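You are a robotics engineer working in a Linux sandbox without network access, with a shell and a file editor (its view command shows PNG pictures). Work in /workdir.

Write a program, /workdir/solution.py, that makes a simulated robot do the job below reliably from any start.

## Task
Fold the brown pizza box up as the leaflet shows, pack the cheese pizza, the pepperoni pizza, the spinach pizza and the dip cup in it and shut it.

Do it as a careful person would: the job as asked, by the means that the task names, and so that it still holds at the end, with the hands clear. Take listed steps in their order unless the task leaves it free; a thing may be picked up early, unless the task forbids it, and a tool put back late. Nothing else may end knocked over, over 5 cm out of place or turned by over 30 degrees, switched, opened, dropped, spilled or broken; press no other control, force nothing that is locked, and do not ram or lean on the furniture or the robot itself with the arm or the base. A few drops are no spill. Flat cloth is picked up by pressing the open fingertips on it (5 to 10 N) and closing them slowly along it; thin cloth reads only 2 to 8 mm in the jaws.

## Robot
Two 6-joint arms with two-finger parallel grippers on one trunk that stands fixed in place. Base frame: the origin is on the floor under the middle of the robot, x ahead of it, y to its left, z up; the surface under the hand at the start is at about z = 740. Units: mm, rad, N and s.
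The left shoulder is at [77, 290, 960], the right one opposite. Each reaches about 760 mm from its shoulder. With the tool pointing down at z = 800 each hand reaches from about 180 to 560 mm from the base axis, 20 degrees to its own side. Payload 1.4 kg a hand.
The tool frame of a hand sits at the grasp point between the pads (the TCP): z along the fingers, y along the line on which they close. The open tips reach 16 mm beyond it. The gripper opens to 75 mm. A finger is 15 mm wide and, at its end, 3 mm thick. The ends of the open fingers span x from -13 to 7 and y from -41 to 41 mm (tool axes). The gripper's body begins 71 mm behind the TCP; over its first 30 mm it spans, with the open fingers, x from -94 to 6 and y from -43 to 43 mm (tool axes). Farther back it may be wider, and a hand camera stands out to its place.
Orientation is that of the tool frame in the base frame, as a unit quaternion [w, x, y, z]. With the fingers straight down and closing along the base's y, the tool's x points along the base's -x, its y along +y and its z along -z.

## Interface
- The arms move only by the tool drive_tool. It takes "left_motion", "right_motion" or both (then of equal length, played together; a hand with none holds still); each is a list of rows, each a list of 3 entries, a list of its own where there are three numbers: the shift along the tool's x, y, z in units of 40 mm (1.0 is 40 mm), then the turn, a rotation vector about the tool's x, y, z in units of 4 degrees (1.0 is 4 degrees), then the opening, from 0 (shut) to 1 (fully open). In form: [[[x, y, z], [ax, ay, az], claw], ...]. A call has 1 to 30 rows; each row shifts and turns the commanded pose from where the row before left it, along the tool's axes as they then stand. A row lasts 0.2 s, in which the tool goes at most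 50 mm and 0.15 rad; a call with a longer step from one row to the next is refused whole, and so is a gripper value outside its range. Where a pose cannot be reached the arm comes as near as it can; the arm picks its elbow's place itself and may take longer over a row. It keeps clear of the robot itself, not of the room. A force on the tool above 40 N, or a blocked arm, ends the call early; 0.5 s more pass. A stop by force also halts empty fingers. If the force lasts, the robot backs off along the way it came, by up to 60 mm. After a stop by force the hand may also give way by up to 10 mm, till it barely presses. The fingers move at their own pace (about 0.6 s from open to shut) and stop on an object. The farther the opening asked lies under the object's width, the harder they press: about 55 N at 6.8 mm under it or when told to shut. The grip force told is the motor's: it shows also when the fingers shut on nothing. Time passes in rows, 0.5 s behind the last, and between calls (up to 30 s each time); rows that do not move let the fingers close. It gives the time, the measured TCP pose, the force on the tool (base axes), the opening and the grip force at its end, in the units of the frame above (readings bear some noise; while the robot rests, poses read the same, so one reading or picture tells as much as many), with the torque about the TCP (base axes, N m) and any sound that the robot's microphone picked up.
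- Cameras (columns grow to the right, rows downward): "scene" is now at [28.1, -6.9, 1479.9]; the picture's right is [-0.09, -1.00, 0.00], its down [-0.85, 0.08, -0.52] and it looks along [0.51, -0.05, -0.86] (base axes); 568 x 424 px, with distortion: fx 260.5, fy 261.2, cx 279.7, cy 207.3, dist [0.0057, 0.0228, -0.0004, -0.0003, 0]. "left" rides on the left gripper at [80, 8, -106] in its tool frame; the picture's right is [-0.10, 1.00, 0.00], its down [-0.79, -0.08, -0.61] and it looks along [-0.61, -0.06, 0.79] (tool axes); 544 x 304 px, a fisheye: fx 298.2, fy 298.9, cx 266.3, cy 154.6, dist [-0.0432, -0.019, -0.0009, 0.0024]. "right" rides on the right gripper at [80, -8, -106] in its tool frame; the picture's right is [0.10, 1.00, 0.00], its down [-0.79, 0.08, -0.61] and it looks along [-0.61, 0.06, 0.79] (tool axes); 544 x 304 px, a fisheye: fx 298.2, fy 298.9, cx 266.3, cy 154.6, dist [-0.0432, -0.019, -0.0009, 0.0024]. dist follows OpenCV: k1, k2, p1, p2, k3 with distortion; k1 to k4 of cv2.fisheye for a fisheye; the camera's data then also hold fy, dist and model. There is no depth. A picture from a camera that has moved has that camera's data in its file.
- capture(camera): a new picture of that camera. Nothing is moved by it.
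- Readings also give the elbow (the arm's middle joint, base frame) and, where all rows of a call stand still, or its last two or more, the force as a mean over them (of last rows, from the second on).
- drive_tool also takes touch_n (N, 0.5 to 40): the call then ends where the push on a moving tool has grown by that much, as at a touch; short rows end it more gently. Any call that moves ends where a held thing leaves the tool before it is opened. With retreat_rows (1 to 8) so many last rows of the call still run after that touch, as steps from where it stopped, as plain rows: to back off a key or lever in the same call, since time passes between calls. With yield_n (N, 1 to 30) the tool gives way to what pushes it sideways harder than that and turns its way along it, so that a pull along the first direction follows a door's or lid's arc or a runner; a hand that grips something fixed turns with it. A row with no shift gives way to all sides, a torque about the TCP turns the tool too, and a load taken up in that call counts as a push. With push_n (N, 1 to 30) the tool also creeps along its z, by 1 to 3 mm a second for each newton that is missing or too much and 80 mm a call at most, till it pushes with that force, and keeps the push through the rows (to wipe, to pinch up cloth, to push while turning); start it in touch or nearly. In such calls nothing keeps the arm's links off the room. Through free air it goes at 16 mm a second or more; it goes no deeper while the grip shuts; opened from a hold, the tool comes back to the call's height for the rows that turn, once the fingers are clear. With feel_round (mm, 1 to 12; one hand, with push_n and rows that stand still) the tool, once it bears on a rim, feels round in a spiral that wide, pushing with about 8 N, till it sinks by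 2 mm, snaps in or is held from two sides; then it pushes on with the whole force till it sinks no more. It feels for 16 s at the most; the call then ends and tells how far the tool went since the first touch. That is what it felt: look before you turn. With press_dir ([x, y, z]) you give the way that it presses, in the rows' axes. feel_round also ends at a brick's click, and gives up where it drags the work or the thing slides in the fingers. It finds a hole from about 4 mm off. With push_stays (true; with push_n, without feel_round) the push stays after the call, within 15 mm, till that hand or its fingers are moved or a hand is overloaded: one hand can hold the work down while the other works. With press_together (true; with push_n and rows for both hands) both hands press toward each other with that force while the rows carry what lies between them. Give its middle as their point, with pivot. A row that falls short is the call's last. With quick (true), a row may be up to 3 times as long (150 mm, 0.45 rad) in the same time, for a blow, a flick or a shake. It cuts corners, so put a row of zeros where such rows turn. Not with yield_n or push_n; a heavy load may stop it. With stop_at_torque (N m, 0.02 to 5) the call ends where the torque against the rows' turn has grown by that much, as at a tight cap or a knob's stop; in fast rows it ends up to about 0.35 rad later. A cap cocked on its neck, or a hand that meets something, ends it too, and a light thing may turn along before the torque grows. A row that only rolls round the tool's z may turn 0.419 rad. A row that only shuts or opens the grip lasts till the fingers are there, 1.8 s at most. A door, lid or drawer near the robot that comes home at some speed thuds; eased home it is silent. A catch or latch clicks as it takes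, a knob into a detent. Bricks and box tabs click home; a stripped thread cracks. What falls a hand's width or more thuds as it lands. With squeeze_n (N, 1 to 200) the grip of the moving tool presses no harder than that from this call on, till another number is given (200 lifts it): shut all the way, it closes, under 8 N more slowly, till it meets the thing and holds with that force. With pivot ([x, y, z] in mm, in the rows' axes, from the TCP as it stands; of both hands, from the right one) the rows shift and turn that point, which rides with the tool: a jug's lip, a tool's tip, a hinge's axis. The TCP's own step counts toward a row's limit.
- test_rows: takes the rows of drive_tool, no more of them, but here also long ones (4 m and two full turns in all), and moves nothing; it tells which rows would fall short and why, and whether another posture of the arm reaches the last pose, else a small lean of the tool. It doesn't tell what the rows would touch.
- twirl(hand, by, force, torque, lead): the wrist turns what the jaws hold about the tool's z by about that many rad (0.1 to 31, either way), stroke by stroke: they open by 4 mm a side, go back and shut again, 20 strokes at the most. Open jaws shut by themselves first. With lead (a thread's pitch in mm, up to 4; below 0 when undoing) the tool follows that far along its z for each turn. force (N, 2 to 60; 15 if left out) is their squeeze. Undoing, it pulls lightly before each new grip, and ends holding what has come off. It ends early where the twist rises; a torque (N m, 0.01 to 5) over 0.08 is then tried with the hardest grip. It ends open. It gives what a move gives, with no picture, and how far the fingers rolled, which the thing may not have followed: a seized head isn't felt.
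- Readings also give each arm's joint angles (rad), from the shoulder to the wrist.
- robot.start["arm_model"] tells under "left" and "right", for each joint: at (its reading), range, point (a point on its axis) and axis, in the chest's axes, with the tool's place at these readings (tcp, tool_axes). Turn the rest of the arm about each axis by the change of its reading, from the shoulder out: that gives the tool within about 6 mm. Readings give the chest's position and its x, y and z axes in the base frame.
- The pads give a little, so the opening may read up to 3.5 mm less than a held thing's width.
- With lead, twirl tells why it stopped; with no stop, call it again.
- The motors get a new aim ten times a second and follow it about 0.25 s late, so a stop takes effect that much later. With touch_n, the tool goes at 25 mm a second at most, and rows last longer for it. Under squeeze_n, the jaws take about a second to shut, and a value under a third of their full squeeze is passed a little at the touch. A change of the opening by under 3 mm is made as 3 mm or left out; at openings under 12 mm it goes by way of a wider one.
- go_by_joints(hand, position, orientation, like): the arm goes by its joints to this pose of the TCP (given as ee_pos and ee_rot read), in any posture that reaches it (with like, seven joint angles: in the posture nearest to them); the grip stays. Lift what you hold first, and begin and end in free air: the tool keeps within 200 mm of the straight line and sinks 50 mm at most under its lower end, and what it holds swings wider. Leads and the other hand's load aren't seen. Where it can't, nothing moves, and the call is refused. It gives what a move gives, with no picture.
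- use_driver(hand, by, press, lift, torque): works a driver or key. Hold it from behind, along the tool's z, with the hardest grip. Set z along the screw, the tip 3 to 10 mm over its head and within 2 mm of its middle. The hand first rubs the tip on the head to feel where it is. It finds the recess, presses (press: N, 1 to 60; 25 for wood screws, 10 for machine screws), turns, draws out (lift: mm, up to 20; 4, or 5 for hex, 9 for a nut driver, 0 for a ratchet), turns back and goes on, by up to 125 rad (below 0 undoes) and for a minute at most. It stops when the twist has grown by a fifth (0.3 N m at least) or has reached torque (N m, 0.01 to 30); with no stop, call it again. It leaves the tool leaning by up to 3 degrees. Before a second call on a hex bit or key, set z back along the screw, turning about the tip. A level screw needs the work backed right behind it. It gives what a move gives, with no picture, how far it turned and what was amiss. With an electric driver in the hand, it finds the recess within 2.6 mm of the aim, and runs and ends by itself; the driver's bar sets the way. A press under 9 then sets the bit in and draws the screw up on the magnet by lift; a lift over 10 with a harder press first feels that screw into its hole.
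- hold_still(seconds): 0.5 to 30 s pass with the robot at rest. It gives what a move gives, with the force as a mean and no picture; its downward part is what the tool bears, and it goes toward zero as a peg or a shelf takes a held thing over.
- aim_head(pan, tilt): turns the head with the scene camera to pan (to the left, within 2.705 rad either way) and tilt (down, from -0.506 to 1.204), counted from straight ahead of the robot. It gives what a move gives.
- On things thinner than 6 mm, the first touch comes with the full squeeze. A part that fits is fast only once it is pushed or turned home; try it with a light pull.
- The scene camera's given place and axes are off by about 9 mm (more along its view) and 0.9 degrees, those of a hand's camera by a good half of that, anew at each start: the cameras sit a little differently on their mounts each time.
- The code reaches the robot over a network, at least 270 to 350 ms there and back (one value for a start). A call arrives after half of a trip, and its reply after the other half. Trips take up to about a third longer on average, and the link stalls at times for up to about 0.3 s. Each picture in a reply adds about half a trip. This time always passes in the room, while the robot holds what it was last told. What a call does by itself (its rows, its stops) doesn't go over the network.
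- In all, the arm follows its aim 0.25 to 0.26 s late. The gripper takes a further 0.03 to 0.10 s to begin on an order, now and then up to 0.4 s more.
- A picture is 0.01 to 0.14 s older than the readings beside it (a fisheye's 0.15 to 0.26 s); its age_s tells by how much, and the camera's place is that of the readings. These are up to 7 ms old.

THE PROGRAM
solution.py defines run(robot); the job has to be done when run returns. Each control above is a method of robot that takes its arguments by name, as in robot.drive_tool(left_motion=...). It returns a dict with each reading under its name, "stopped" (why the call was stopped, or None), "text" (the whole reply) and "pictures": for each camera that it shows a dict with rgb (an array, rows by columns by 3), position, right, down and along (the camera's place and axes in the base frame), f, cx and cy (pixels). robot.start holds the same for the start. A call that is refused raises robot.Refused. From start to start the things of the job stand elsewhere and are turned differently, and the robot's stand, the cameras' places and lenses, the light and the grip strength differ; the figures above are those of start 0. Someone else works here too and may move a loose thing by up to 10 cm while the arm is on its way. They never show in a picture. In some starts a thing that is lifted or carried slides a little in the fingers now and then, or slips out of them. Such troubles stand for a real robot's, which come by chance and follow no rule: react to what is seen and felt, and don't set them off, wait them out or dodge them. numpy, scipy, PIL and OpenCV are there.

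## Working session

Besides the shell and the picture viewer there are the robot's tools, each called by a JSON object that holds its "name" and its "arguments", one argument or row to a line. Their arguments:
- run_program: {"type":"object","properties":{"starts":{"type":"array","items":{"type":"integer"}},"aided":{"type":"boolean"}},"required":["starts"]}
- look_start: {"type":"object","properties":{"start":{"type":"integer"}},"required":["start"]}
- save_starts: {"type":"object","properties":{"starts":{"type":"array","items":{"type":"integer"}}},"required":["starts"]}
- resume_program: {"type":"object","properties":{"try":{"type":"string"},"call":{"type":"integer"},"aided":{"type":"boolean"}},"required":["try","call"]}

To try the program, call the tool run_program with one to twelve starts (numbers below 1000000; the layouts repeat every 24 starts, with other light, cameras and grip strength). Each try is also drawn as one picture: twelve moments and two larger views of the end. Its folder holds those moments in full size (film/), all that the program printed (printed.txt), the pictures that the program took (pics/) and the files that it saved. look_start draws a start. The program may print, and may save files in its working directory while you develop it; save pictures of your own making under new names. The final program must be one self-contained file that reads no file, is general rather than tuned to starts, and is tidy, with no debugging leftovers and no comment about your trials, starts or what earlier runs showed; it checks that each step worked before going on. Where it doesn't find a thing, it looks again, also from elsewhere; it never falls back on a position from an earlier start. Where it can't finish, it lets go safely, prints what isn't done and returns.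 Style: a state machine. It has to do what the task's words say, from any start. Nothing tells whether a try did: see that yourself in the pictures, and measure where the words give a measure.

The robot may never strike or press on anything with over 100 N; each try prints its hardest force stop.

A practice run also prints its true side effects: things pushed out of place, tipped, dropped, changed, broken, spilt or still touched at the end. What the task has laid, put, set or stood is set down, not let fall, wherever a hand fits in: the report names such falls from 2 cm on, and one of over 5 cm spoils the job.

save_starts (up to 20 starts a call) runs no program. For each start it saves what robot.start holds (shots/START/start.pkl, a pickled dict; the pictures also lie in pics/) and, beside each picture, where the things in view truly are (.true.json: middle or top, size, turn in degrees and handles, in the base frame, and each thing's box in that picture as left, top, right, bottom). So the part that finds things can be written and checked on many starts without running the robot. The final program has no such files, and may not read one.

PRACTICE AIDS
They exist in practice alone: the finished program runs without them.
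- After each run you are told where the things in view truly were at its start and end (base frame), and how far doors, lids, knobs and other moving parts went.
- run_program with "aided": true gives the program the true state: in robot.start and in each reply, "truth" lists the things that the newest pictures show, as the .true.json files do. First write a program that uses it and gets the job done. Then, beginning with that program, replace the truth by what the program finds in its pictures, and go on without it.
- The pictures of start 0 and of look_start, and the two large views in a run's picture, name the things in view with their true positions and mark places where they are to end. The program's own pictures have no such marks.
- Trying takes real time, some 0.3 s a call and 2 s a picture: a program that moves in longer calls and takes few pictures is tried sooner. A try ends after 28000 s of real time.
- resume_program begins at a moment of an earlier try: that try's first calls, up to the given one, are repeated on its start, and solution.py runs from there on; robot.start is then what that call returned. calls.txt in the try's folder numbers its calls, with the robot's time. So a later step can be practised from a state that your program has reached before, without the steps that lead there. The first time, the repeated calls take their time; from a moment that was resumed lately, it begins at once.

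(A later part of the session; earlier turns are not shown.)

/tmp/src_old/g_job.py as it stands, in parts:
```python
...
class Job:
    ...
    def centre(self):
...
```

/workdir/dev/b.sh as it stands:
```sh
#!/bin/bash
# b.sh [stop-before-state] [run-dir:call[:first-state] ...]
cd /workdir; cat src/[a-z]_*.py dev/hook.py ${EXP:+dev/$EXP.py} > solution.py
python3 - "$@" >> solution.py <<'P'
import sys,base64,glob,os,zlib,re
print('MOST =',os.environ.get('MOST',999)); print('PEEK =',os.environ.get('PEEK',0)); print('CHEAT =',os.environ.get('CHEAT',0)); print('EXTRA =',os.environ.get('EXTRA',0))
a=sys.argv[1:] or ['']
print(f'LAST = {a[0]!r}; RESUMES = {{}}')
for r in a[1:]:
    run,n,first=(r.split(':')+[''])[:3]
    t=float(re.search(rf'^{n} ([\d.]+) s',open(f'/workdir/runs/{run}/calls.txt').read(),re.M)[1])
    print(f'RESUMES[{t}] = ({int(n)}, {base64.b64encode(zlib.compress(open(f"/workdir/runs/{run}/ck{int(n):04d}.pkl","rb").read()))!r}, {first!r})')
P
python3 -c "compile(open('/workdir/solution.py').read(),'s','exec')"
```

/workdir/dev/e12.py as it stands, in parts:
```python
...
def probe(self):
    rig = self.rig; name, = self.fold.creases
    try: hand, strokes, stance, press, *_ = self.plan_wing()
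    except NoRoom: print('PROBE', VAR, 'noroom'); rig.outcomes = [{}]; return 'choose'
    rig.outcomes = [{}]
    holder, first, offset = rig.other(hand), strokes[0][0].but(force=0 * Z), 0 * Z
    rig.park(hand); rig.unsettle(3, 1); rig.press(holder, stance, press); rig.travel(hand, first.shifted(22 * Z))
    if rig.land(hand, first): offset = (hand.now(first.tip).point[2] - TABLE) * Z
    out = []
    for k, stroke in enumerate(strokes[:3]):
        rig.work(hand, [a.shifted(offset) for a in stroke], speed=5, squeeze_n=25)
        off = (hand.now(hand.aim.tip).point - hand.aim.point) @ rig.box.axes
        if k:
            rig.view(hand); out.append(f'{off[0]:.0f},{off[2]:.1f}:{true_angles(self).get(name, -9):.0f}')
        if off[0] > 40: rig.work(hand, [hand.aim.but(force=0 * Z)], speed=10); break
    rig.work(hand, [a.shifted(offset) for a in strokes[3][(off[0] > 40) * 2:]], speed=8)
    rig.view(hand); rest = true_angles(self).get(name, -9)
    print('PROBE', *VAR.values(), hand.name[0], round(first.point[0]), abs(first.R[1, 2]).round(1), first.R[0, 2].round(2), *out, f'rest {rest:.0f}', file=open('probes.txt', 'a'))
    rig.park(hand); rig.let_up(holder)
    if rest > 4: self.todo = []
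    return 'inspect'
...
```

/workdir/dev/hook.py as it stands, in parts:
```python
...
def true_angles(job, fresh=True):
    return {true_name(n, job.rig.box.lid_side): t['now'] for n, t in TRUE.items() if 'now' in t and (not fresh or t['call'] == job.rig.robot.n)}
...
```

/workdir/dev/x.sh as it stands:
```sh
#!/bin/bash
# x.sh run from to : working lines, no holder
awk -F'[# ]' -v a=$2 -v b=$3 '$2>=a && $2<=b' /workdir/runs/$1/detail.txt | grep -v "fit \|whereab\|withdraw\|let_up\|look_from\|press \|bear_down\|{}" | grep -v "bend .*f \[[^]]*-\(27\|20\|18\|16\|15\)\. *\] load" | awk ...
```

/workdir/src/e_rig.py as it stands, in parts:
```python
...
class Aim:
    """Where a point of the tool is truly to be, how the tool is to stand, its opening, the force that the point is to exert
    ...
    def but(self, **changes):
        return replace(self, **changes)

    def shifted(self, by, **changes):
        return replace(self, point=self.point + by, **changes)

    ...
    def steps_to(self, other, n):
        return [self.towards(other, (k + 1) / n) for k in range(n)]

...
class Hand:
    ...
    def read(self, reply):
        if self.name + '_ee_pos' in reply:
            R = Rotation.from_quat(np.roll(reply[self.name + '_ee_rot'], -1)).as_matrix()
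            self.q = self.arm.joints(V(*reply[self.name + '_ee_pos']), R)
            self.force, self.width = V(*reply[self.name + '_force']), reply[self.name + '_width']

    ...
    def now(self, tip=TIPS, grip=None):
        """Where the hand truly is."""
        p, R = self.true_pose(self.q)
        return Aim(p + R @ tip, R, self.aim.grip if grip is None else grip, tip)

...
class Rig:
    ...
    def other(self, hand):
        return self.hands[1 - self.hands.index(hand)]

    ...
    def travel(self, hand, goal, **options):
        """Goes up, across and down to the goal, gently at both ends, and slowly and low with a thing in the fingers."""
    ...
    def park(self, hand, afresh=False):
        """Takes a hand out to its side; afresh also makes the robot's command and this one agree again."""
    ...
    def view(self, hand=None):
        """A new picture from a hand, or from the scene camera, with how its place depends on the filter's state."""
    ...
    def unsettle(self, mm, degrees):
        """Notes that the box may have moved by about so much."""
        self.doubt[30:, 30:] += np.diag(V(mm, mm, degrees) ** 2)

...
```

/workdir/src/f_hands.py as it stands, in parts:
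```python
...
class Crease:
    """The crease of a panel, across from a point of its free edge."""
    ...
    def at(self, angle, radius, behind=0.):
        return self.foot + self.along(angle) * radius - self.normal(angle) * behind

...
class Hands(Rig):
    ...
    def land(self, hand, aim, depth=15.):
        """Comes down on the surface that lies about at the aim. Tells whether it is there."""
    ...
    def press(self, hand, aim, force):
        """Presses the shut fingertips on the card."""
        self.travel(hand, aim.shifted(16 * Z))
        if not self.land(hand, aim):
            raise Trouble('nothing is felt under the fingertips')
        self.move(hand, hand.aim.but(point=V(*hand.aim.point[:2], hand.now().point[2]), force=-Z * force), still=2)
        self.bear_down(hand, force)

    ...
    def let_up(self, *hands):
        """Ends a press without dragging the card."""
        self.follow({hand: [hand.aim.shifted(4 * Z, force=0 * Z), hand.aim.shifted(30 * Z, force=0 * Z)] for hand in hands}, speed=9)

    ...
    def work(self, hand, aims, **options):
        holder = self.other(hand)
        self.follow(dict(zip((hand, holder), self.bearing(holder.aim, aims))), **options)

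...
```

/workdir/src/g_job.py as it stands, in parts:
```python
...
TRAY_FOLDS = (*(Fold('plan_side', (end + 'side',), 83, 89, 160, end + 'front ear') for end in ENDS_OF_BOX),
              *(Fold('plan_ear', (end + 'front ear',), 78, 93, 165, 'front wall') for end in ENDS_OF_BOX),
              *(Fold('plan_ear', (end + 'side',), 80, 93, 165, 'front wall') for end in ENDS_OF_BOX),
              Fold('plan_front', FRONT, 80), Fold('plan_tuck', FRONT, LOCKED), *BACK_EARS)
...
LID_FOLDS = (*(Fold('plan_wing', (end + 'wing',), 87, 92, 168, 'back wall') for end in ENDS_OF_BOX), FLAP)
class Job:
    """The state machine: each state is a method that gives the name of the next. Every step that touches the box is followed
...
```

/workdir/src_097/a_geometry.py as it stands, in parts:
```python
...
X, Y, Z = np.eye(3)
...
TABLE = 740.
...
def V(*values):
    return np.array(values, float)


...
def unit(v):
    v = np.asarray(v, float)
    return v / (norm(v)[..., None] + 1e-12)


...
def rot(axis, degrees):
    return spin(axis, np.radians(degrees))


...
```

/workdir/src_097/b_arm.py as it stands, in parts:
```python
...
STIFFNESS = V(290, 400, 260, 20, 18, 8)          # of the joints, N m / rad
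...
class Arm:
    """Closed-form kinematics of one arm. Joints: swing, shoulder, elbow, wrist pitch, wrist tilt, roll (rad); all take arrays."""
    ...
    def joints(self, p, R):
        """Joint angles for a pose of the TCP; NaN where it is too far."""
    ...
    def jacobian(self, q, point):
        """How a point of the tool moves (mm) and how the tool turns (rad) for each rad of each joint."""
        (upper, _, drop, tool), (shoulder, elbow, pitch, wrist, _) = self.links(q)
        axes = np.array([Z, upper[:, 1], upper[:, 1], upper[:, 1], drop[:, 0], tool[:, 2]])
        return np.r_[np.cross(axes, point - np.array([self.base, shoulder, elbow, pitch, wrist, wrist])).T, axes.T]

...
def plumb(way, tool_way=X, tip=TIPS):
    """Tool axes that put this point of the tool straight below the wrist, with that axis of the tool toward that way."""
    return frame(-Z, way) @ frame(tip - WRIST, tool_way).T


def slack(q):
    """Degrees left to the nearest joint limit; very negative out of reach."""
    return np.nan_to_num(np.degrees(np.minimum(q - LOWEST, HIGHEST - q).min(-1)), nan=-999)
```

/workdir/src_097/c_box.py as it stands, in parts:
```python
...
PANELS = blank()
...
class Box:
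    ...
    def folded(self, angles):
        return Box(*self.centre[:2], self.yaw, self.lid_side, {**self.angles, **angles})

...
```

```bash
cd /workdir; for a in "097_start2402 526 559" "097_start2402 559 591" "097_start2402 640 740" "097_start2422 648 680" "097_start2422 701 725" "090_start10 405 430"; do echo $a; W=130 dev/x.sh $a | grep -v "place\|got\|==" ; done
```

```text
097_start2402 526 559
#526 team 5.1 left [-135.7 215 0] [0.18, -0.26, -0.95] holder [20 170 3] [-0.17, 0.52, -0.84]
#537 land l [-135.7 215 -1] off [-1.8 2.1 1.4] f [0 0 0] load [1.7 -2 -11.9] F [-1.5 0.8 8.7]
#538 l [-135.7 215 0.3] off [-2.1 2.2 -0] f [0 0 -7] load [0.7 -0.8 -9.9] F [0.3 1.3 6.7]
#539 l [-127.7 215 0.3] off [7.3 -3.3 2.3] f [16.2 -4.9 -7] load [15.4 -5.3 -11.8] F [-14.9 3.6 0.3]
#540 l [-139.8 215 15.5] off [2.2 0.6 -0.7] f [0 0 0] load [-1.6 0.5 5.7] F [1.1 -0.7 -1.9]
#541 l [-139.7 215 0.3] off [-5.7 6.1 -0.3] f [0 0 -7] load [1.4 -1.9 -12.2] F [-0.1 0.5 13.3]
#542 l [-127.2 215 0.3] off [5.5 -0.7 1.8] f [12 -3.7 -7] load [11.8 -4.9 -13] F [-10.6 5.2 3.8]
#543 l [-118.2 215 19.7] off [43.6 -22.3 12.5] f [9.5 -3.1 7.1] load [-1.9 1.6 5.5] F [-0.5 0.8 -2.8]
#544 l [-118.2 215 19.7] off [3.4 -0.9 1.1] f [0 0 0] load [-0.6 -0.2 -2.2] F [0.8 -0.6 -0.4]
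#559 team 5.8 left [-135.7 215 0] [0.17, -0.48, -0.86] holder [20 170 3] [0.25, 0.48, -0.84]
097_start2402 559 591
#559 team 5.8 left [-135.7 215 0] [0.17, -0.48, -0.86] holder [20 170 3] [0.25, 0.48, -0.84]
#569 land l [-135.7 215 -1] off [-2.4 2.3 1.3] f [0 0 0] load [2.3 -5.3 -13.1] F [-2.5 3.7 16.9]
#570 l [-135.7 215 0.2] off [-2.6 2.4 -0.3] f [0 0 -7] load [1 -2.6 -13.2] F [-0.6 2.5 17.9]
#571 l [-127.7 215 0.2] off [10.2 0.2 3] f [22.5 -6.9 -7] load [21.8 -9.8 -11.2] F [-21.1 6 0.9]
#572 l [-139.8 215 15.5] off [1.8 -1.1 0.8] f [0 0 0] load [-0.2 -0.2 -1.6] F [3.7 -0.9 -3]
#573 l [-139.7 215 0.2] off [-7.9 6.2 -0.6] f [0 0 -7] load [3.3 -8.4 -26.7] F [-3.2 7 26.6]
#574 l [-127.2 215 0.2] off [-14.8 6.9 -0.1] f [12 -3.7 -7] load [17.2 -13.6 -31.3] F [-16.9 9.1 26]
#575 l [-118.2 215 19.6] off [47.1 -19.2 17.8] f [9.5 -3.1 7.1] load [-2.2 2.4 4.6] F [0.5 -0.3 -3.3]
#576 l [-118.2 215 19.6] off [4.1 -0.6 1.4] f [0 0 0] load [-0.6 -0.8 -2.6] F [0 -0.3 0.5]
#591 team 5.4 left [-135.7 265 0] [0.17, -0.48, -0.86] holder [35 230 3] [0.25, 0.48, -0.84]
097_start2402 640 740
#640 team 5.9 right [-135.7 240 0] [0.19, 0.48, -0.86] holder [35 290 3] [0.25, -0.48, -0.84]
#652 land r [-135.7 240 -4.4] off [1.8 -2 4.6] f [0 0 0] load [0.4 5.2 -11.6] F [-2 -5.3 7.3]
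#653 r [-135.7 240 0.2] off [0.9 -2.1 0.1] f [0 0 -7] load [-0.4 0.7 -8.5] F [-1.6 -2.8 2.1]
#654 r [-127.7 240 0.2] off [10.9 -3.3 2.2] f [16.2 5 -7] load [14 8.6 -13.1] F [-15.2 -8.4 2.4]
#655 r [-139.7 240 15.5] off [3.9 1.1 1.8] f [0 0 0] load [-1 0.7 -2.2] F [1.5 2.7 -0.6]
#656 r [-139.7 240 0.2] off [-1.4 -10.4 -0.5] f [0 0 -7] load [0.6 5.2 -14.8] F [0 -0.4 10.9]
#657 r [-127.2 240 0.2] off [20.2 -2.5 2.7] f [12 3.7 -7] load [6.6 5.2 -8.7] F [-6.5 -7.2 3.1]
#658 r [-118.2 240 19.6] off [23 12.4 9.7] f [9.5 3.1 7.1] load [2.7 0.2 6.6] F [-3.6 -0.3 -8]
#659 r [-96.9 240 30.3] off [28 16.5 17.6] f [7.6 2.9 3.1] load [1.4 2.7 -5.9] F [-3.2 -6.2 2.6]
#660 r [-96.9 240 30.3] off [3.7 1.2 3.7] f [0 0 0] load [-0.8 1.1 -4] F [-3.5 -4.8 0.4]
#675 {near wing: 37}
#675 team 4.7 right [-133.2 290 14.2] [0.19, 0.48, -0.86] holder [35 290 3] [-0.25, -0.25, -0.94]
#680 land l [35 290 -1.4] off [-0.5 1.3 3.5] f [0 0 0] load [-0.5 -0.8 -5.9] F [-4.7 1.3 5.7]
#686 r [-133.2 290 14.2] off [0.2 -1.1 1.1] f [0 0 0] load [0.1 1.3 -2.5] F [-1.7 -3 1.5]
#687 r [-119.3 290 14.2] off [6.2 11.8 13.3] f [2.3 0 7.2] load [2 1.9 -3.4] F [-6.1 -7.7 1.9]
#688 r [-96.8 290 29] off [32.2 8.9 13.8] f [8.9 0 3.1] load [0.3 -0.3 -1.9] F [-4.4 -8.9 0.2]
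#689 r [-85.6 290 29.4] off [23.6 3.5 7.5] f [6 0 0.5] load [-0.4 0.1 -1.5] F [-5.5 -7.6 0.8]
#690 r [-85.6 290 29.4] off [2.9 2.1 2.4] f [0 0 0] load [-0.4 0.6 -1] F [-3.8 -8.1 1.3]
#706 team 4.9 right [-132.2 240 15.7] [0.19, 0.48, -0.86] holder [35 250 3] [-0.25, -0.25, -0.94]
#711 land l [35 250 -1.4] off [-0.5 1.2 3.6] f [0 0 0] load [-0.4 -0.8 -5.6] F [-1.8 0.6 5.2]
#717 r [-132.2 240 15.7] off [0.9 -1.6 1.7] f [0 0 0] load [-0.1 1.6 -3.1] F [0.1 -0.2 2]
#718 r [-118.2 240 15.7] off [2 7.9 8.1] f [2.2 0.1 7.1] load [2.9 2 -1.3] F [-5.8 -7.4 0.7]
#719 r [-96.8 240 29] off [14 5.7 7] f [10 0.8 3.1] load [6.5 1.2 -2.1] F [-6 0.4 -1.6]
#720 r [-85.6 240 29.4] off [35 8.3 12.5] f [10.2 0.8 0.5] load [0.7 0.2 -2.8] F [-5 -5.6 1.6]
#721 r [-78 240 25.4] off [23.6 1.5 3.7] f [6.7 0.6 -3.2] load [-0.4 -0.4 -0.6] F [-3.8 -6.8 1]
#722 r [-78 240 25.4] off [3.4 1.6 2.4] f [0 0 0] load [-0.6 0.6 -1.3] F [-0.2 -0.1 2.2]
#737 {near wing: 56}
097_start2422 648 680
#648 team 5.1 right [-135.7 265 0] [0.19, 0.48, -0.86] holder [20 310 3] [-0.17, -0.52, -0.84]
#659 land r [-135.7 265 -1] off [0.1 -2 3.7] f [0 0 0] load [1 4.3 -8.5] F [-1.2 -1.6 5.8]
#660 r [-135.7 264.9 2.6] off [-0.9 -2.1 -0.5] f [0 0 -7] load [0.2 0.8 -7.7] F [-0.2 0.5 9.7]
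#661 r [-127.7 264.9 2.6] off [11.5 -3.2 1.9] f [26.1 7.9 -7] load [23.7 11.3 -13.5] F [-20.8 -4.6 3.2]
#662 r [-139.7 264.9 17.8] off [2.8 1.2 0.9] f [0 0 0] load [-0.9 -0.3 0.3] F [1.2 2.9 -0.1]
#663 r [-139.7 264.9 2.6] off [-1.5 -5 0.8] f [0 0 -7] load [0.6 3 -12.3] F [-2 -7.1 15.5]
#664 r [-127.2 264.9 2.6] off [31.7 2 5.1] f [12 3.7 -7] load [2.1 1.1 -3.3] F [-1 -3.7 2.5]
#665 r [-118.2 264.9 22] off [38 24.2 20.5] f [9.5 3.1 7.1] load [-1.4 -2.6 5.1] F [-1.6 -1.8 -2.1]
#666 r [-118.2 264.9 22] off [4.2 2.1 2.9] f [0 0 0] load [-0.9 0.7 -3] F [-0.7 -0.3 1.6]
097_start2422 701 725
#701 team 4.2 right [-135.7 215 0] [0.19, 0.26, -0.95] holder [20 230 3] [-0.33, -0.57, -0.75]
#712 land r [-135.8 215 -2.7] off [-0.9 -0.9 4.7] f [0 0 0] load [1.2 2 -8.9] F [0.3 3.2 7.6]
#713 r [-135.8 215 1.8] off [-1.9 -0.8 -0.5] f [0 0 -7] load [0.2 -0.4 -6.2] F [-2 -5.8 6.5]
#714 r [-127.8 215 1.8] off [8.3 -2.8 0.6] f [16.2 1.6 -7] load [13.7 2.5 -6.9] F [-8.7 6.4 6.5]
#715 r [-139.8 215 17.1] off [-0.5 -4.3 -2.7] f [0 0 0] load [-0.6 0 3.6] F [1.8 3.9 -1.6]
#716 r [-139.7 215 1.8] off [-2.4 -7.6 -0.6] f [0 0 -7] load [0.3 1.3 -8.2] F [0.1 -1.4 8.6]
#717 r [-127.3 215 1.8] off [13.2 -4.6 1.1] f [12 1.2 -7] load [7.7 2 -6.6] F [-10.6 -7.4 3]
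#718 r [-118.3 215 21.2] off [20.1 3.2 4.1] f [9.5 1 7.1] load [3.5 1.3 5] F [-1.2 2.7 -6]
#719 r [-96.9 215 31.9] off [9 3.6 5.1] f [7.6 1 3.1] load [5 0.4 -1.4] F [-9.2 -8.2 -1.5]
#720 r [-85.7 215 31.2] off [8.8 3.2 4.9] f [7.6 1.1 0.5] load [5.6 1.4 -4.1] F [-2.2 4.8 3.6]
#721 r [-78.1 215 27.2] off [10.4 3.1 4.2] f [7.6 1.2 -3.2] load [4.9 1 -6] F [-9 -7.8 4.5]
#722 r [-74.1 215 24.4] off [11.4 3.3 3.3] f [7.2 1.1 -5.7] load [4 0.6 -6.9] F [-6.2 -5.7 5.1]
#723 r [-70.7 215 21.9] off [11.5 2.8 2.2] f [6.4 1.1 -7.5] load [3 0.2 -7.2] F [-7.4 -6.3 3.8]
#724 r [-67.7 215 18.7] off [10.9 2.9 1.1] f [5.6 1 -8.8] load [2.3 0 -7.2] F [-4.5 -3.6 5.4]
#725 r [-65.9 215 16] off [10.4 2.9 0.7] f [4.6 0.8 -9.8] load [1.3 -0.5 -7.5] F [-3.5 -3.3 5.1]
090_start10 405 430
#405 team 6.4 right [-135.7 265 0] [0.19, 0.48, -0.86] holder [35 310 3] [-0.17, -0.52, -0.84]
#416 land r [-135.7 265 -1] off [-0.9 -0.6 5.4] f [0 0 0] load [1 4.5 -9.5] F [-4.7 -9 10.7]
#417 r [-135.8 264.9 3.9] off [-0.6 -1.5 0.1] f [0 0 -7] load [0.4 1.4 -8.8] F [1 2.1 10.8]
#418 r [-127.8 264.9 3.9] off [11.9 -2.6 2.5] f [26.1 7.2 -7] load [23.8 11.7 -15.7] F [-16.8 3.5 5.2]
#419 r [-139.9 264.9 19.2] off [2.2 1.6 1.2] f [0 0 0] load [-0.8 -1 0.9] F [1 3.5 -0.9]
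#420 r [-139.8 264.9 3.9] off [-0.4 -2.2 2.2] f [0 0 -7] load [0.1 1.6 -10.2] F [0.8 0.8 13.5]
#421 r [-127.3 264.9 3.9] off [27 2.3 4.3] f [12 3.3 -7] load [4.5 2.4 -5.4] F [-6.1 -7.3 3.5]
#422 r [-118.3 264.9 23.3] off [35.7 22.9 18.1] f [9.5 2.8 7.1] load [-2.1 -5.2 9] F [-0.5 1 -3.7]
#423 r [-118.3 264.9 23.3] off [3.5 1.8 2.9] f [0 0 0] load [-0.9 0.3 -1.8] F [1.9 1.5 1]
```

```bash
cd /workdir; sed -n 1,20p src/a_geometry.py; sed -n 1,45p src/b_arm.py; cat >> dev/slips.py <<'E'
if os.environ.get('COMP'):
    exec(open('/workdir/dev/off.py').read()); out=collections.defaultdict(list)
    for r in rows:
        arm=Arm(1 if r[4]=='l' else -1); z=unit(V(*r[8])); lid=-1 if r[6]>0 else 1
        o=Y*lid if r[0]=='flap' else X if r[0][0]=='f' else -X; p=V(r[5] if r[0]!='flap' else r[5],r[6]+lid*r[7],742)
        best=None
        for s in (1,-1):
            y=unit(s*o-z*(z@o)*s); R=np.c_[np.cross(y,z),y,z]; q=arm.joints(p,R,) if 0 else arm.joints(p-R@V(4,37.5*s,16),R)
            if best is None or slack(q)>best[0]: best=slack(q),q
        J=arm.jacobian(best[1],p)[:3]; C=(J/STIFFNESS)@J.T/1000
        out[r[0],r[1],'same' if (r[4]=='l')==(lid>0) else 'opp'].append((-o@C@-o,Z@C@-o,Z@C@Z,r[-2]=='SLIP'))
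    for k,v in sorted(out.items()):
        v=np.array(v); print(k,len(v),'slips',int(v[:,3].sum()),'cxx',np.percentile(v[:,0],(0,50,100)).round(1),'czx',np.percentile(v[:,1],(0,50,100)).round(1),'czz',np.percentile(v[:,2],(0,50,100)).round(1))
E
COMP=1 python3 dev/slips.py 80 | tail -n +2
```

```text
"""Folds the brown pizza box up, packs three pizzas and the dip cup in it and shuts it. Units: mm, N, degrees unless named rad."""
import itertools
import re
from collections import Counter
from dataclasses import dataclass, field, replace
from functools import cached_property

import cv2
import numpy as np
from scipy.spatial.distance import cdist
from scipy.spatial.transform import Rotation

X, Y, Z = np.eye(3)
HANDS = ('left', 'right')
TABLE = 740.
BOARD = 12.


class Trouble(Exception):
    """A step did not go as it should."""


# ---------------------------------------------------------------- the arms' geometry

WRIST = V(-44, 0, -166)                          # where the last two joint axes meet, in tool axes
TIPS = V(2, 0, 16)                               # the end of the shut fingers
PADS = V(1, 0, 10)                               # the middle of what they hold
STIFFNESS = V(290, 400, 260, 20, 18, 8)          # of the joints, N m / rad
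LOWEST = np.radians([-150, -88, 30, -88, -88, -118])
HIGHEST = np.radians([150, 118, 175, 88, 88, 118])


class Arm:
    """Closed-form kinematics of one arm. Joints: swing, shoulder, elbow, wrist pitch, wrist tilt, roll (rad); all take arrays."""
    UPPER, FORE, DROP, BEND = 264., 252.2, 74., np.radians(13.77)

    def __init__(self, side):
        self.side = side
        self.base = V(60, 300 * side, 960)

    def links(self, q):
        """Axes of the upper arm, forearm, wrist link and tool, and the places of shoulder, elbow, wrist pitch, wrist and TCP."""
        q = np.moveaxis(np.asarray(q, float), -1, 0)
        swing = spin(Z, q[0])
        upper, fore, drop = (swing @ spin(Y, a) for a in (q[1], q[1] + q[2] - self.BEND, q[1] + q[2] + q[3]))
        tool = drop @ spin(X, q[4]) @ spin(Z, q[5])
        shoulder = self.base + 20 * swing[..., 0]
        elbow = shoulder + self.UPPER * upper[..., 2]
        pitch = elbow + self.FORE * fore[..., 2]
        wrist = pitch + self.DROP * drop[..., 2]
        return (upper, fore, drop, tool), (shoulder, elbow, pitch, wrist, wrist - tool @ WRIST)

    def pose(self, q):
        axes, places = self.links(q)
        return places[4], axes[3]

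    def joints(self, p, R):
        """Joint angles for a pose of the TCP; NaN where it is too far."""
        w = p + R @ WRIST - self.base
        swing = np.arctan2(w[..., 1], w[..., 0])
        M = spin(Z, -swing) @ R
        pitch = np.arctan2(M[..., 0, 2], M[..., 2, 2]) % (2 * np.pi)
        out, up = np.hypot(w[..., 0], w[..., 1]) - 20 - self.DROP * np.sin(pitch), w[..., 2] - self.DROP * np.cos(pitch)
        c = (out ** 2 + up ** 2 - self.UPPER ** 2 - self.FORE ** 2) / (2 * self.UPPER * self.FORE)
        bend = np.arccos(np.where(abs(c) <= 1, c, np.nan))
('far side', 'pry', 'opp') 71 slips 14 cxx [3.1 3.1 4.2] czx [-0.8 -0.5 -0.3] czz [0.8 1.8 1.9]
('far side', 'pry', 'same') 2 slips 0 cxx [3.2 3.6 4.1] czx [-0.7 -0.7 -0.6] czz [1.  1.6 2.2]
('far side', 'up', 'same') 1 slips 0 cxx [4.1 4.1 4.1] czx [-0.6 -0.6 -0.6] czz [1. 1. 1.]
('far wing', 'pry', 'opp') 2 slips 0 cxx [nan nan nan] czx [nan nan nan] czz [nan nan nan]
('far wing', 'pry', 'same') 67 slips 12 cxx [3.1 3.8 4.4] czx [-0.7 -0.4 -0.4] czz [0.7 1.2 1.8]
('far wing', 'up', 'same') 9 slips 3 cxx [3.1 4.3 4.4] czx [-0.8 -0.6 -0.5] czz [0.7 0.7 1.8]
('flap', 'pry', 'opp') 1 slips 0 cxx [nan nan nan] czx [nan nan nan] czz [nan nan nan]
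('flap', 'pry', 'same') 57 slips 0 cxx [2.5 2.6 2.7] czx [-0.2 -0.   0.2] czz [0.3 0.4 0.5]
('flap', 'up', 'opp') 1 slips 0 cxx [2.8 2.8 2.8] czx [-1.4 -1.4 -1.4] czz [1.2 1.2 1.2]
('flap', 'up', 'same') 12 slips 1 cxx [2.5 2.6 2.7] czx [-0.1 -0.   0. ] czz [0.4 0.4 0.5]
('near side', 'hang', 'opp') 26 slips 0 cxx [3.1 3.2 3.6] czx [0.4 0.4 0.6] czz [0.3 0.4 0.6]
('near side', 'hang', 'same') 17 slips 0 cxx [3.  3.1 3.3] czx [0.3 0.4 0.5] czz [0.4 0.7 1.2]
('near side', 'pry', 'opp') 15 slips 4 cxx [3.1 3.3 3.8] czx [0.4 0.4 0.5] czz [0.3 0.4 0.4]
('near side', 'pry', 'same') 5 slips 2 cxx [3.2 3.2 3.3] czx [0.4 0.5 0.5] czz [0.7 1.1 1.2]
('near side', 'up', 'opp') 1 slips 0 cxx [3.7 3.7 3.7] czx [0.7 0.7 0.7] czz [0.6 0.6 0.6]
('near side', 'up', 'same') 2 slips 0 cxx [3.3 3.3 3.3] czx [0.5 0.5 0.6] czz [1.1 1.2 1.3]
('near wing', 'hang', 'opp') 43 slips 5 cxx [3.1 3.2 3.5] czx [0.3 0.3 0.5] czz [0.7 0.8 1.6]
('near wing', 'hang', 'same') 4 slips 1 cxx [3.4 3.6 3.8] czx [0.3 0.4 0.5] czz [0.3 0.3 1.1]
('near wing', 'pry', 'opp') 15 slips 8 cxx [3.2 3.3 3.4] czx [0.4 0.5 0.6] czz [0.8 1.3 1.4]
('near wing', 'pry', 'same') 14 slips 11 cxx [3.4 4.  4.3] czx [0.2 0.6 0.7] czz [0.2 0.5 1.1]
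('near wing', 'up', 'opp') 16 slips 3 cxx [3.1 3.4 3.5] czx [0.2 0.4 0.6] czz [0.8 1.2 1.5]
```

```bash
cd /workdir; grep -n "def plumb" -A8 src/b_arm.py; cat > dev/e13.py <<'E'
VAR = {}
UPS = {'old': ((0, 10, 45), (3, 8, 7)), 'mid': ((0, 10, 35), (1, 4, 3)), 'low': ((0, 7, 15, 35), (0, 2, 1, -2))}
def probe_scoop(self, sign, lean, end, hangs, pry):
    P, U = VAR['P'], VAR['U']
    def aim(angle, under, push, up=None, shift=0 * Z):
        tip = V(4, 37.5 * sign, 16)
        R = rot(self.out, lean) @ plumb(self.out, sign * Y, tip)
        point = self.at(angle, self.width) - under * Z
        up = up if up is not None else np.interp(angle, *UPS[VAR['up']]) if point[2] > TABLE + .5 else -7
        return Aim(point + shift, R, 1, tip, up * Z - push * self.out)
    under = 1.5 + self.width * np.sin(np.radians(9)); push, down = ((12, 7), (8, 11))[U]
    arc = [aim(a, np.interp(a, (35, 90), (under, 12)), 10 if U == 0 else 7, np.interp(a, (0, 10, 45), (3, 8, 7)) * (1, .5)[U]) for a in np.linspace(9, 40, 7)[1:]]
    arc[:1] = aim(9, under, push, -down).steps_to(arc[0], 8)
    return [[aim(0, 1.5, 0, None, 8 * self.out)], [aim(0, 1.5, 6), aim(0, 1.5, .9 * P)], [aim(a, 1.5, P) for a in (5, 10, 15)], [aim(a, 1.5, P) for a in (20, 25, 30, 35)],
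            [aim(30, 1.5, 12), aim(25, 1.5, 4), aim(22, 1.5, 0, 0, 15 * self.out)], [aim(9, under, 0, -7, 12.5 * self.out)], [aim(9, under, push, -down)], arc,
            [aim(30, under, 0, 0), aim(15, under, 0, 0, 15 * self.out + 25 * Z)]]
Crease.scoop = probe_scoop
def probe(self):
    rig = self.rig; name, = self.fold.creases
    try: hand, strokes, stance, press, *_ = getattr(self, self.fold.plan)()
    except NoRoom: print('PROBE', VAR, 'noroom'); rig.outcomes = [{}]; return 'choose'
    rig.outcomes = [{}]
    holder, first, offset = rig.other(hand), strokes[0][0].but(force=0 * Z), 0 * Z
    rig.park(hand); rig.unsettle(3, 1); rig.press(holder, stance, press); rig.travel(hand, first.shifted(22 * Z))
    if rig.land(hand, first): offset = (hand.now(first.tip).point[2] - TABLE) * Z
    out = [f'L{hand.force[2]:.0f}']; inward = -np.sign(PANELS[name][2][0]); rest = 0
    def angle(): rig.view(hand); return true_angles(self).get(name, -9)
    for k, stroke in enumerate(strokes[:-1]):
        rig.work(hand, [a.shifted(offset) for a in stroke], speed=5, squeeze_n=25)
        off = (hand.now(hand.aim.tip).point - hand.aim.point) @ rig.box.axes * [inward, 1, 1]
        if k == 4:
            out.append(f'REST {(rest := angle()):.0f} |')
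            if rest < 3: break
        elif k not in (0, 5): out.append(f'{off[0]:.0f},{off[2]:.0f}' + (f':{angle():.0f}' if k > 1 else ''))
        if off[0] > 45: rig.work(hand, [hand.aim.but(force=0 * Z)], speed=10); rig.work(hand, [hand.aim.shifted(30 * Z)], speed=10); break
    else: rig.work(hand, [a.shifted(offset) for a in strokes[-1]], speed=8)
    if k == 4: rig.work(hand, [hand.aim.shifted(25 * Z)], speed=10)
    rest = angle()
    print(name.replace(' ', '_'), 'same' if hand.arm.side == rig.box.lid_side else 'opp', *VAR.values(), round(first.point[0]), abs(first.R[1, 2]).round(1), *out, f'end {rest:.0f}', file=open('probes.txt', 'a'))
    rig.park(hand); rig.let_up(holder)
    if rest > 3 or rest < -5: self.todo = [f for f in self.todo if f != self.fold]; rig.box = rig.box.folded({name: max(rest, 0)})
    return 'inspect'
def choose(self):
    rig = self.rig
    if not hasattr(self, 'todo'):
        self.todo = [f for f in (TRAY_FOLDS[0], LID_FOLDS[0], TRAY_FOLDS[1], LID_FOLDS[1]) for _ in range(4)]; rig.chance = np.random.default_rng(int(rig.box.centre[0] * 1000))
    if not self.todo: return None
    rig.failures = 0
    if self.place and self.tries['s', len(self.todo)] < 2: self.tries['s', len(self.todo)] += 1; return 'shift'
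    self.fold = self.todo.pop()
    if self.fold == TRAY_FOLDS[1] and rig.box.centre[0] - 140 < rig.table_edge + 20: return 'choose'
    VAR.update(up=str(rig.chance.choice(['old', 'mid', 'low', 'low'])), P=int(rig.chance.choice([18, 25])), U=int(rig.chance.integers(2))); rig.failures = 1
    return 'probe'
Job.probe, Job.choose = probe, choose
E
EXP=e13 dev/b.sh
```

```text
103:def plumb(way, tool_way=X, tip=TIPS):
104-    """Tool axes that put this point of the tool straight below the wrist, with that axis of the tool toward that way."""
105-    return frame(-Z, way) @ frame(tip - WRIST, tool_way).T
106-
107-
108-def slack(q):
109-    """Degrees left to the nearest joint limit; very negative out of reach."""
110-    return np.nan_to_num(np.degrees(np.minimum(q - LOWEST, HIGHEST - q).min(-1)), nan=-999)
```

{"name": "run_program", "arguments": {
  "starts": [2402,2410,2413,2415,2418,2420,2422,1202,1220,1222,10,13],
  "aided": true
}}

```text
start 2402: the program ran to its end; ended at 543 s after 245 calls; force stops 0; side effects: none; picture: runs/100_start2402/film.png
truly, at the start (base frame, mm): brown pizza box middle [403.0, -132.0, 741.0], turned 5.0 degrees; cheese pizza middle [681.0, 343.0, 760.0], turned 105.0 degrees; brown pizza box inside top [403.0, -131.0, 743.0], turned 5.0 degrees; pepperoni pizza middle [583.0, -446.0, 760.0], turned 89.0 degrees; spinach pizza middle [584.0, 317.0, 760.0], turned -175.0 degrees; dip cup middle [507.0, -380.0, 762.0], turned 49.0 degrees; brown pizza box left side middle [288.0, -142.0, 741.0], turned to 0.0 degrees (shut 90.0, open 0.0); brown pizza box left front ear middle [299.0, -264.0, 741.0], turned to -0.0 degrees (shut 90.0, open 0.0); brown pizza box left back ear middle [278.0, -23.0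, 741.0], turned to 0.0 degrees (shut 90.0, open 0.0); brown pizza box front wall middle [414.0, -253.0, 741.0], turned to -0.0 degrees (shut 90.0, open 0.0); brown pizza box back wall middle [393.0, -12.0, 741.0], turned to -0.0 degrees (shut 90.0, open 0.0); brown pizza box wall top middle [416.0, -280.0, 741.0], turned to -0.0 degrees (shut 90.0, open 0.0); brown pizza box inner wall middle [419.0, -307.0, 741.0], turned to 0.0 degrees (shut 90.0, open 0.0); brown pizza box right side middle [519.0, -122.0, 741.0], turned to 0.0 degrees (shut 90.0, open 0.0); brown pizza box lid flap middle [373.0, 214.0, 741.0], turned to 0.0 degrees (shut 90.0, open 0.0); brown pizza box right front ear middle [529.0, -244.0, 741.0], turned to -0.0 degrees (shut 90.0, open 0.0)
truly, at the end (base frame, mm): brown pizza box middle [408.0, -89.0, 742.0], turned 1.0 degrees; cheese pizza middle [681.0, 343.0, 760.0], turned 105.0 degrees; brown pizza box inside top [408.0, -87.0, 743.0], turned 1.0 degrees; pepperoni pizza middle [583.0, -446.0, 760.0], turned 89.0 degrees; spinach pizza middle [584.0, 317.0, 760.0], turned -175.0 degrees; dip cup middle [507.0, -380.0, 762.0], turned 49.0 degrees; serving board middle [545.0, -413.0, 746.0], turned 49.0 degrees; brown pizza box inner wall middle [411.0, -264.0, 742.0], turned to -0.0 degrees (shut 90.0, open 0.0); brown pizza box lid flap middle [404.0, 259.0, 742.0], turned to 0.1 degrees (shut 90.0, open 0.0); brown pizza box wall top middle [410.0, -237.0, 742.0], turned to -0.0 degrees (shut 90.0, open 0.0); brown pizza box left front ear middle [295.0, -213.0, 746.0], turned to 0.0 degrees (shut 90.0, open 0.0); brown pizza box front wall middle [410.0, -209.0, 742.0], turned to 0.0 degrees (shut 90.0, open 0.0)
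truly, parts that move: brown pizza box left side turns from 90 (shut) to 0 (open) degrees: 0 at the start, 0 to 28.6 on the way, 11.6 at the end; brown pizza box left front ear turns from 90 (shut) to 0 (open) degrees: -0 at the start, -0 to -0 on the way, 0 at the end; brown pizza box left back ear turns from 90 (shut) to 0 (open) degrees: 0 at the start, 0 to 0 on the way, 0 at the end; brown pizza box front wall turns from 90 (shut) to 0 (open) degrees: -0 at the start, -0 to 0.1 on the way, 0 at the end; brown pizza box back wall turns from 90 (shut) to 0 (open) degrees: -0 at the start, -0 to -0 on the way, 0 at the end; brown pizza box wall top turns from 90 (shut) to 0 (open) degrees: -0 at the start, -0 to -0 on the way, -0 at the end; brown pizza box inner wall turns from 90 (shut) to 0 (open) degrees: 0 at the start, 0 to 0 on the way, -0 at the end; brown pizza box right side turns from 90 (shut) to 0 (open) degrees: 0 at the start, 0 to 35 on the way, 14.7 at the end
[6 calibrate] [47 shift] [67 probe] [96 shift] [116 probe] [144 probe] [173 probe] [195 probe] [215 probe] [245 None]

start 2410: the program ran to its end; ended at 608 s after 268 calls; force stops 0; side effects: none; picture: runs/100_start2410/film.png
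truly, at the start (base frame, mm): brown pizza box middle [379.0, -66.0, 741.0], turned 11.0 degrees; cheese pizza middle [440.0, 418.0, 760.0], turned 7.0 degrees; brown pizza box inside top [379.0, -64.0, 743.0], turned 11.0 degrees; pepperoni pizza middle [405.0, -429.0, 760.0], turned -26.0 degrees; spinach pizza middle [429.0, 517.0, 760.0], turned 87.0 degrees; dip cup middle [496.0, -388.0, 762.0], turned -66.0 degrees; serving board middle [435.0, 467.0, 746.0], turned 7.0 degrees; serving board middle [450.0, -408.0, 746.0], turned -66.0 degrees; brown pizza box lid flap middle [312.0, 275.0, 741.0], turned to 0.0 degrees (shut 90.0, open 0.0); brown pizza box inner wall middle [413.0, -237.0, 741.0], turned to 0.0 degrees (shut 90.0, open 0.0); brown pizza box left front ear middle [289.0, -208.0, 741.0], turned to -0.0 degrees (shut 90.0, open 0.0); brown pizza box right lid wing middle [436.0, 190.0, 741.0], turned to 0.0 degrees (shut 90.0, open 0.0); brown pizza box wall top middle [408.0, -211.0, 741.0], turned to -0.0 degrees (shut 90.0, open 0.0); brown pizza box lid middle [333.0, 166.0, 741.0], turned to 0.0 degrees (shut 90.0, open 0.0); brown pizza box front wall middle [402.0, -184.0, 741.0], turned to -0.0 degrees (shut 90.0, open 0.0); brown pizza box left lid wing middle [229.0, 149.0, 741.0], turned to 0.0 degrees (shut 90.0, open 0.0)
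truly, at the end (base frame, mm): brown pizza box middle [395.0, -87.0, 742.0], turned -1.0 degrees; cheese pizza middle [440.0, 418.0, 760.0], turned 7.0 degrees; brown pizza box inside top [395.0, -85.0, 743.0], turned -1.0 degrees; pepperoni pizza middle [405.0, -429.0, 760.0], turned -26.0 degrees; spinach pizza middle [429.0, 517.0, 760.0], turned 87.0 degrees; dip cup middle [496.0, -388.0, 762.0], turned -66.0 degrees; serving board middle [435.0, 467.0, 746.0], turned 7.0 degrees; serving board middle [450.0, -408.0, 746.0], turned -66.0 degrees; brown pizza box lid flap middle [399.0, 261.0, 742.0], turned to 0.1 degrees (shut 90.0, open 0.0); brown pizza box inner wall middle [393.0, -262.0, 742.0], turned to -0.0 degrees (shut 90.0, open 0.0); brown pizza box wall top middle [394.0, -235.0, 742.0], turned to -0.0 degrees (shut 90.0, open 0.0); brown pizza box left front ear middle [279.0, -208.0, 748.0], turned to -0.0 degrees (shut 90.0, open 0.0); brown pizza box front wall middle [394.0, -207.0, 742.0], turned to 0.0 degrees (shut 90.0, open 0.0); brown pizza box left lid wing middle [292.0, 154.0, 744.0], turned to 8.6 degrees (shut 90.0, open 0.0); brown pizza box right front ear middle [509.0, -210.0, 747.0], turned to 0.0 degrees (shut 90.0, open 0.0)
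truly, parts that move: brown pizza box lid flap turns from 90 (shut) to 0 (open) degrees: 0 at the start, 0 to 0.1 on the way, 0.1 at the end; brown pizza box inner wall turns from 90 (shut) to 0 (open) degrees: 0 at the start, 0 to 0 on the way, -0 at the end; brown pizza box left front ear turns from 90 (shut) to 0 (open) degrees: -0 at the start, -0 to -0 on the way, -0 at the end; brown pizza box right lid wing turns from 90 (shut) to 0 (open) degrees: 0 at the start, 0 to 41.2 on the way, 19.2 at the end; brown pizza box wall top turns from 90 (shut) to 0 (open) degrees: -0 at the start, -0 to -0 on the way, -0 at the end; brown pizza box lid turns from 90 (shut) to 0 (open) degrees: 0 at the start, 0 to 0 on the way, 0 at the end; brown pizza box front wall turns from 90 (shut) to 0 (open) degrees: -0 at the start, -0 to -0 on the way, 0 at the end; brown pizza box left lid wing turns from 90 (shut) to 0 (open) degrees: 0 at the start, 0 to 24 on the way, 8.6 at the end
[6 calibrate] [47 shift] [65 probe] [94 probe] [121 shift] [142 probe] [163 probe] [183 shift] [204 probe] [237 probe] [268 None]

start 2413: the program ran to its end; ended at 748 s after 342 calls; force stops 0; side effects: none; picture: runs/100_start2413/film.png
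truly, at the start (base frame, mm): brown pizza box middle [415.0, -120.0, 741.0], turned 16.0 degrees; cheese pizza middle [473.0, 366.0, 760.0], turned 41.0 degrees; brown pizza box inside top [414.0, -118.0, 743.0], turned 16.0 degrees; pepperoni pizza middle [462.0, -565.0, 760.0], turned 25.0 degrees; spinach pizza middle [407.0, 441.0, 760.0], turned 121.0 degrees; dip cup middle [488.0, -468.0, 762.0], turned -15.0 degrees; brown pizza box left front ear middle [337.0, -270.0, 741.0], turned to -0.0 degrees (shut 90.0, open 0.0); brown pizza box left side middle [304.0, -152.0, 741.0], turned to 0.0 degrees (shut 90.0, open 0.0); brown pizza box front wall middle [448.0, -236.0, 741.0], turned to -0.0 degrees (shut 90.0, open 0.0); brown pizza box wall top middle [455.0, -263.0, 741.0], turned to -0.0 degrees (shut 90.0, open 0.0); brown pizza box inner wall middle [463.0, -288.0, 741.0], turned to 0.0 degrees (shut 90.0, open 0.0); serving board middle [440.0, 404.0, 746.0], turned 41.0 degrees; brown pizza box left back ear middle [271.0, -36.0, 741.0], turned to 0.0 degrees (shut 90.0, open 0.0); brown pizza box lid flap middle [319.0, 214.0, 741.0], turned to 0.0 degrees (shut 90.0, open 0.0); brown pizza box right front ear middle [559.0, -206.0, 741.0], turned to -0.0 degrees (shut 90.0, open 0.0); brown pizza box back wall middle [381.0, -4.0, 741.0], turned to -0.0 degrees (shut 90.0, open 0.0)
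truly, at the end (base frame, mm): brown pizza box middle [404.0, -108.0, 741.0], turned 3.0 degrees; cheese pizza middle [473.0, 366.0, 760.0], turned 41.0 degrees; brown pizza box inside top [404.0, -106.0, 743.0], turned 3.0 degrees; pepperoni pizza middle [462.0, -565.0, 760.0], turned 25.0 degrees; spinach pizza middle [407.0, 441.0, 760.0], turned 121.0 degrees; dip cup middle [488.0, -468.0, 762.0], turned -15.0 degrees; serving board middle [475.0, -517.0, 746.0], turned -15.0 degrees; serving board middle [440.0, 404.0, 746.0], turned 41.0 degrees; brown pizza box inner wall middle [412.0, -283.0, 742.0], turned to -0.0 degrees (shut 90.0, open 0.0); brown pizza box left front ear middle [295.0, -236.0, 748.0], turned to 0.0 degrees (shut 90.0, open 0.0); brown pizza box wall top middle [411.0, -256.0, 742.0], turned to -0.0 degrees (shut 90.0, open 0.0); brown pizza box lid flap middle [388.0, 239.0, 742.0], turned to 0.1 degrees (shut 90.0, open 0.0); brown pizza box front wall middle [410.0, -229.0, 742.0], turned to 0.0 degrees (shut 90.0, open 0.0); brown pizza box right front ear middle [525.0, -225.0, 746.0], turned to 0.0 degrees (shut 90.0, open 0.0)
truly, parts that move: brown pizza box left front ear turns from 90 (shut) to 0 (open) degrees: -0 at the start, -0 to -0 on the way, 0 at the end; brown pizza box left side turns from 90 (shut) to 0 (open) degrees: 0 at the start, 0 to 37.5 on the way, 15.7 at the end; brown pizza box front wall turns from 90 (shut) to 0 (open) degrees: -0 at the start, -0 to -0 on the way, 0 at the end; brown pizza box wall top turns from 90 (shut) to 0 (open) degrees: -0 at the start, -0 to -0 on the way, -0 at the end; brown pizza box inner wall turns from 90 (shut) to 0 (open) degrees: 0 at the start, 0 to 0 on the way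, -0 at the end; brown pizza box left back ear turns from 90 (shut) to 0 (open) degrees: 0 at the start, 0 to 0 on the way, 0 at the end; brown pizza box lid flap turns from 90 (shut) to 0 (open) degrees: 0 at the start, 0 to 0.1 on the way, 0.1 at the end; brown pizza box right front ear turns from 90 (shut) to 0 (open) degrees: -0 at the start, -0 to -0 on the way, 0 at the end
[6 calibrate] [47 shift] [67 shift] [88 probe] [118 shift] [140 shift] [160 probe] [183 shift] [204 shift] [226 probe] [249 probe] [278 probe] [311 probe] [342 None]

start 2415: the program ran to its end; ended at 471 s after 206 calls; force stops 0; side effects: none; picture: runs/100_start2415/film.png
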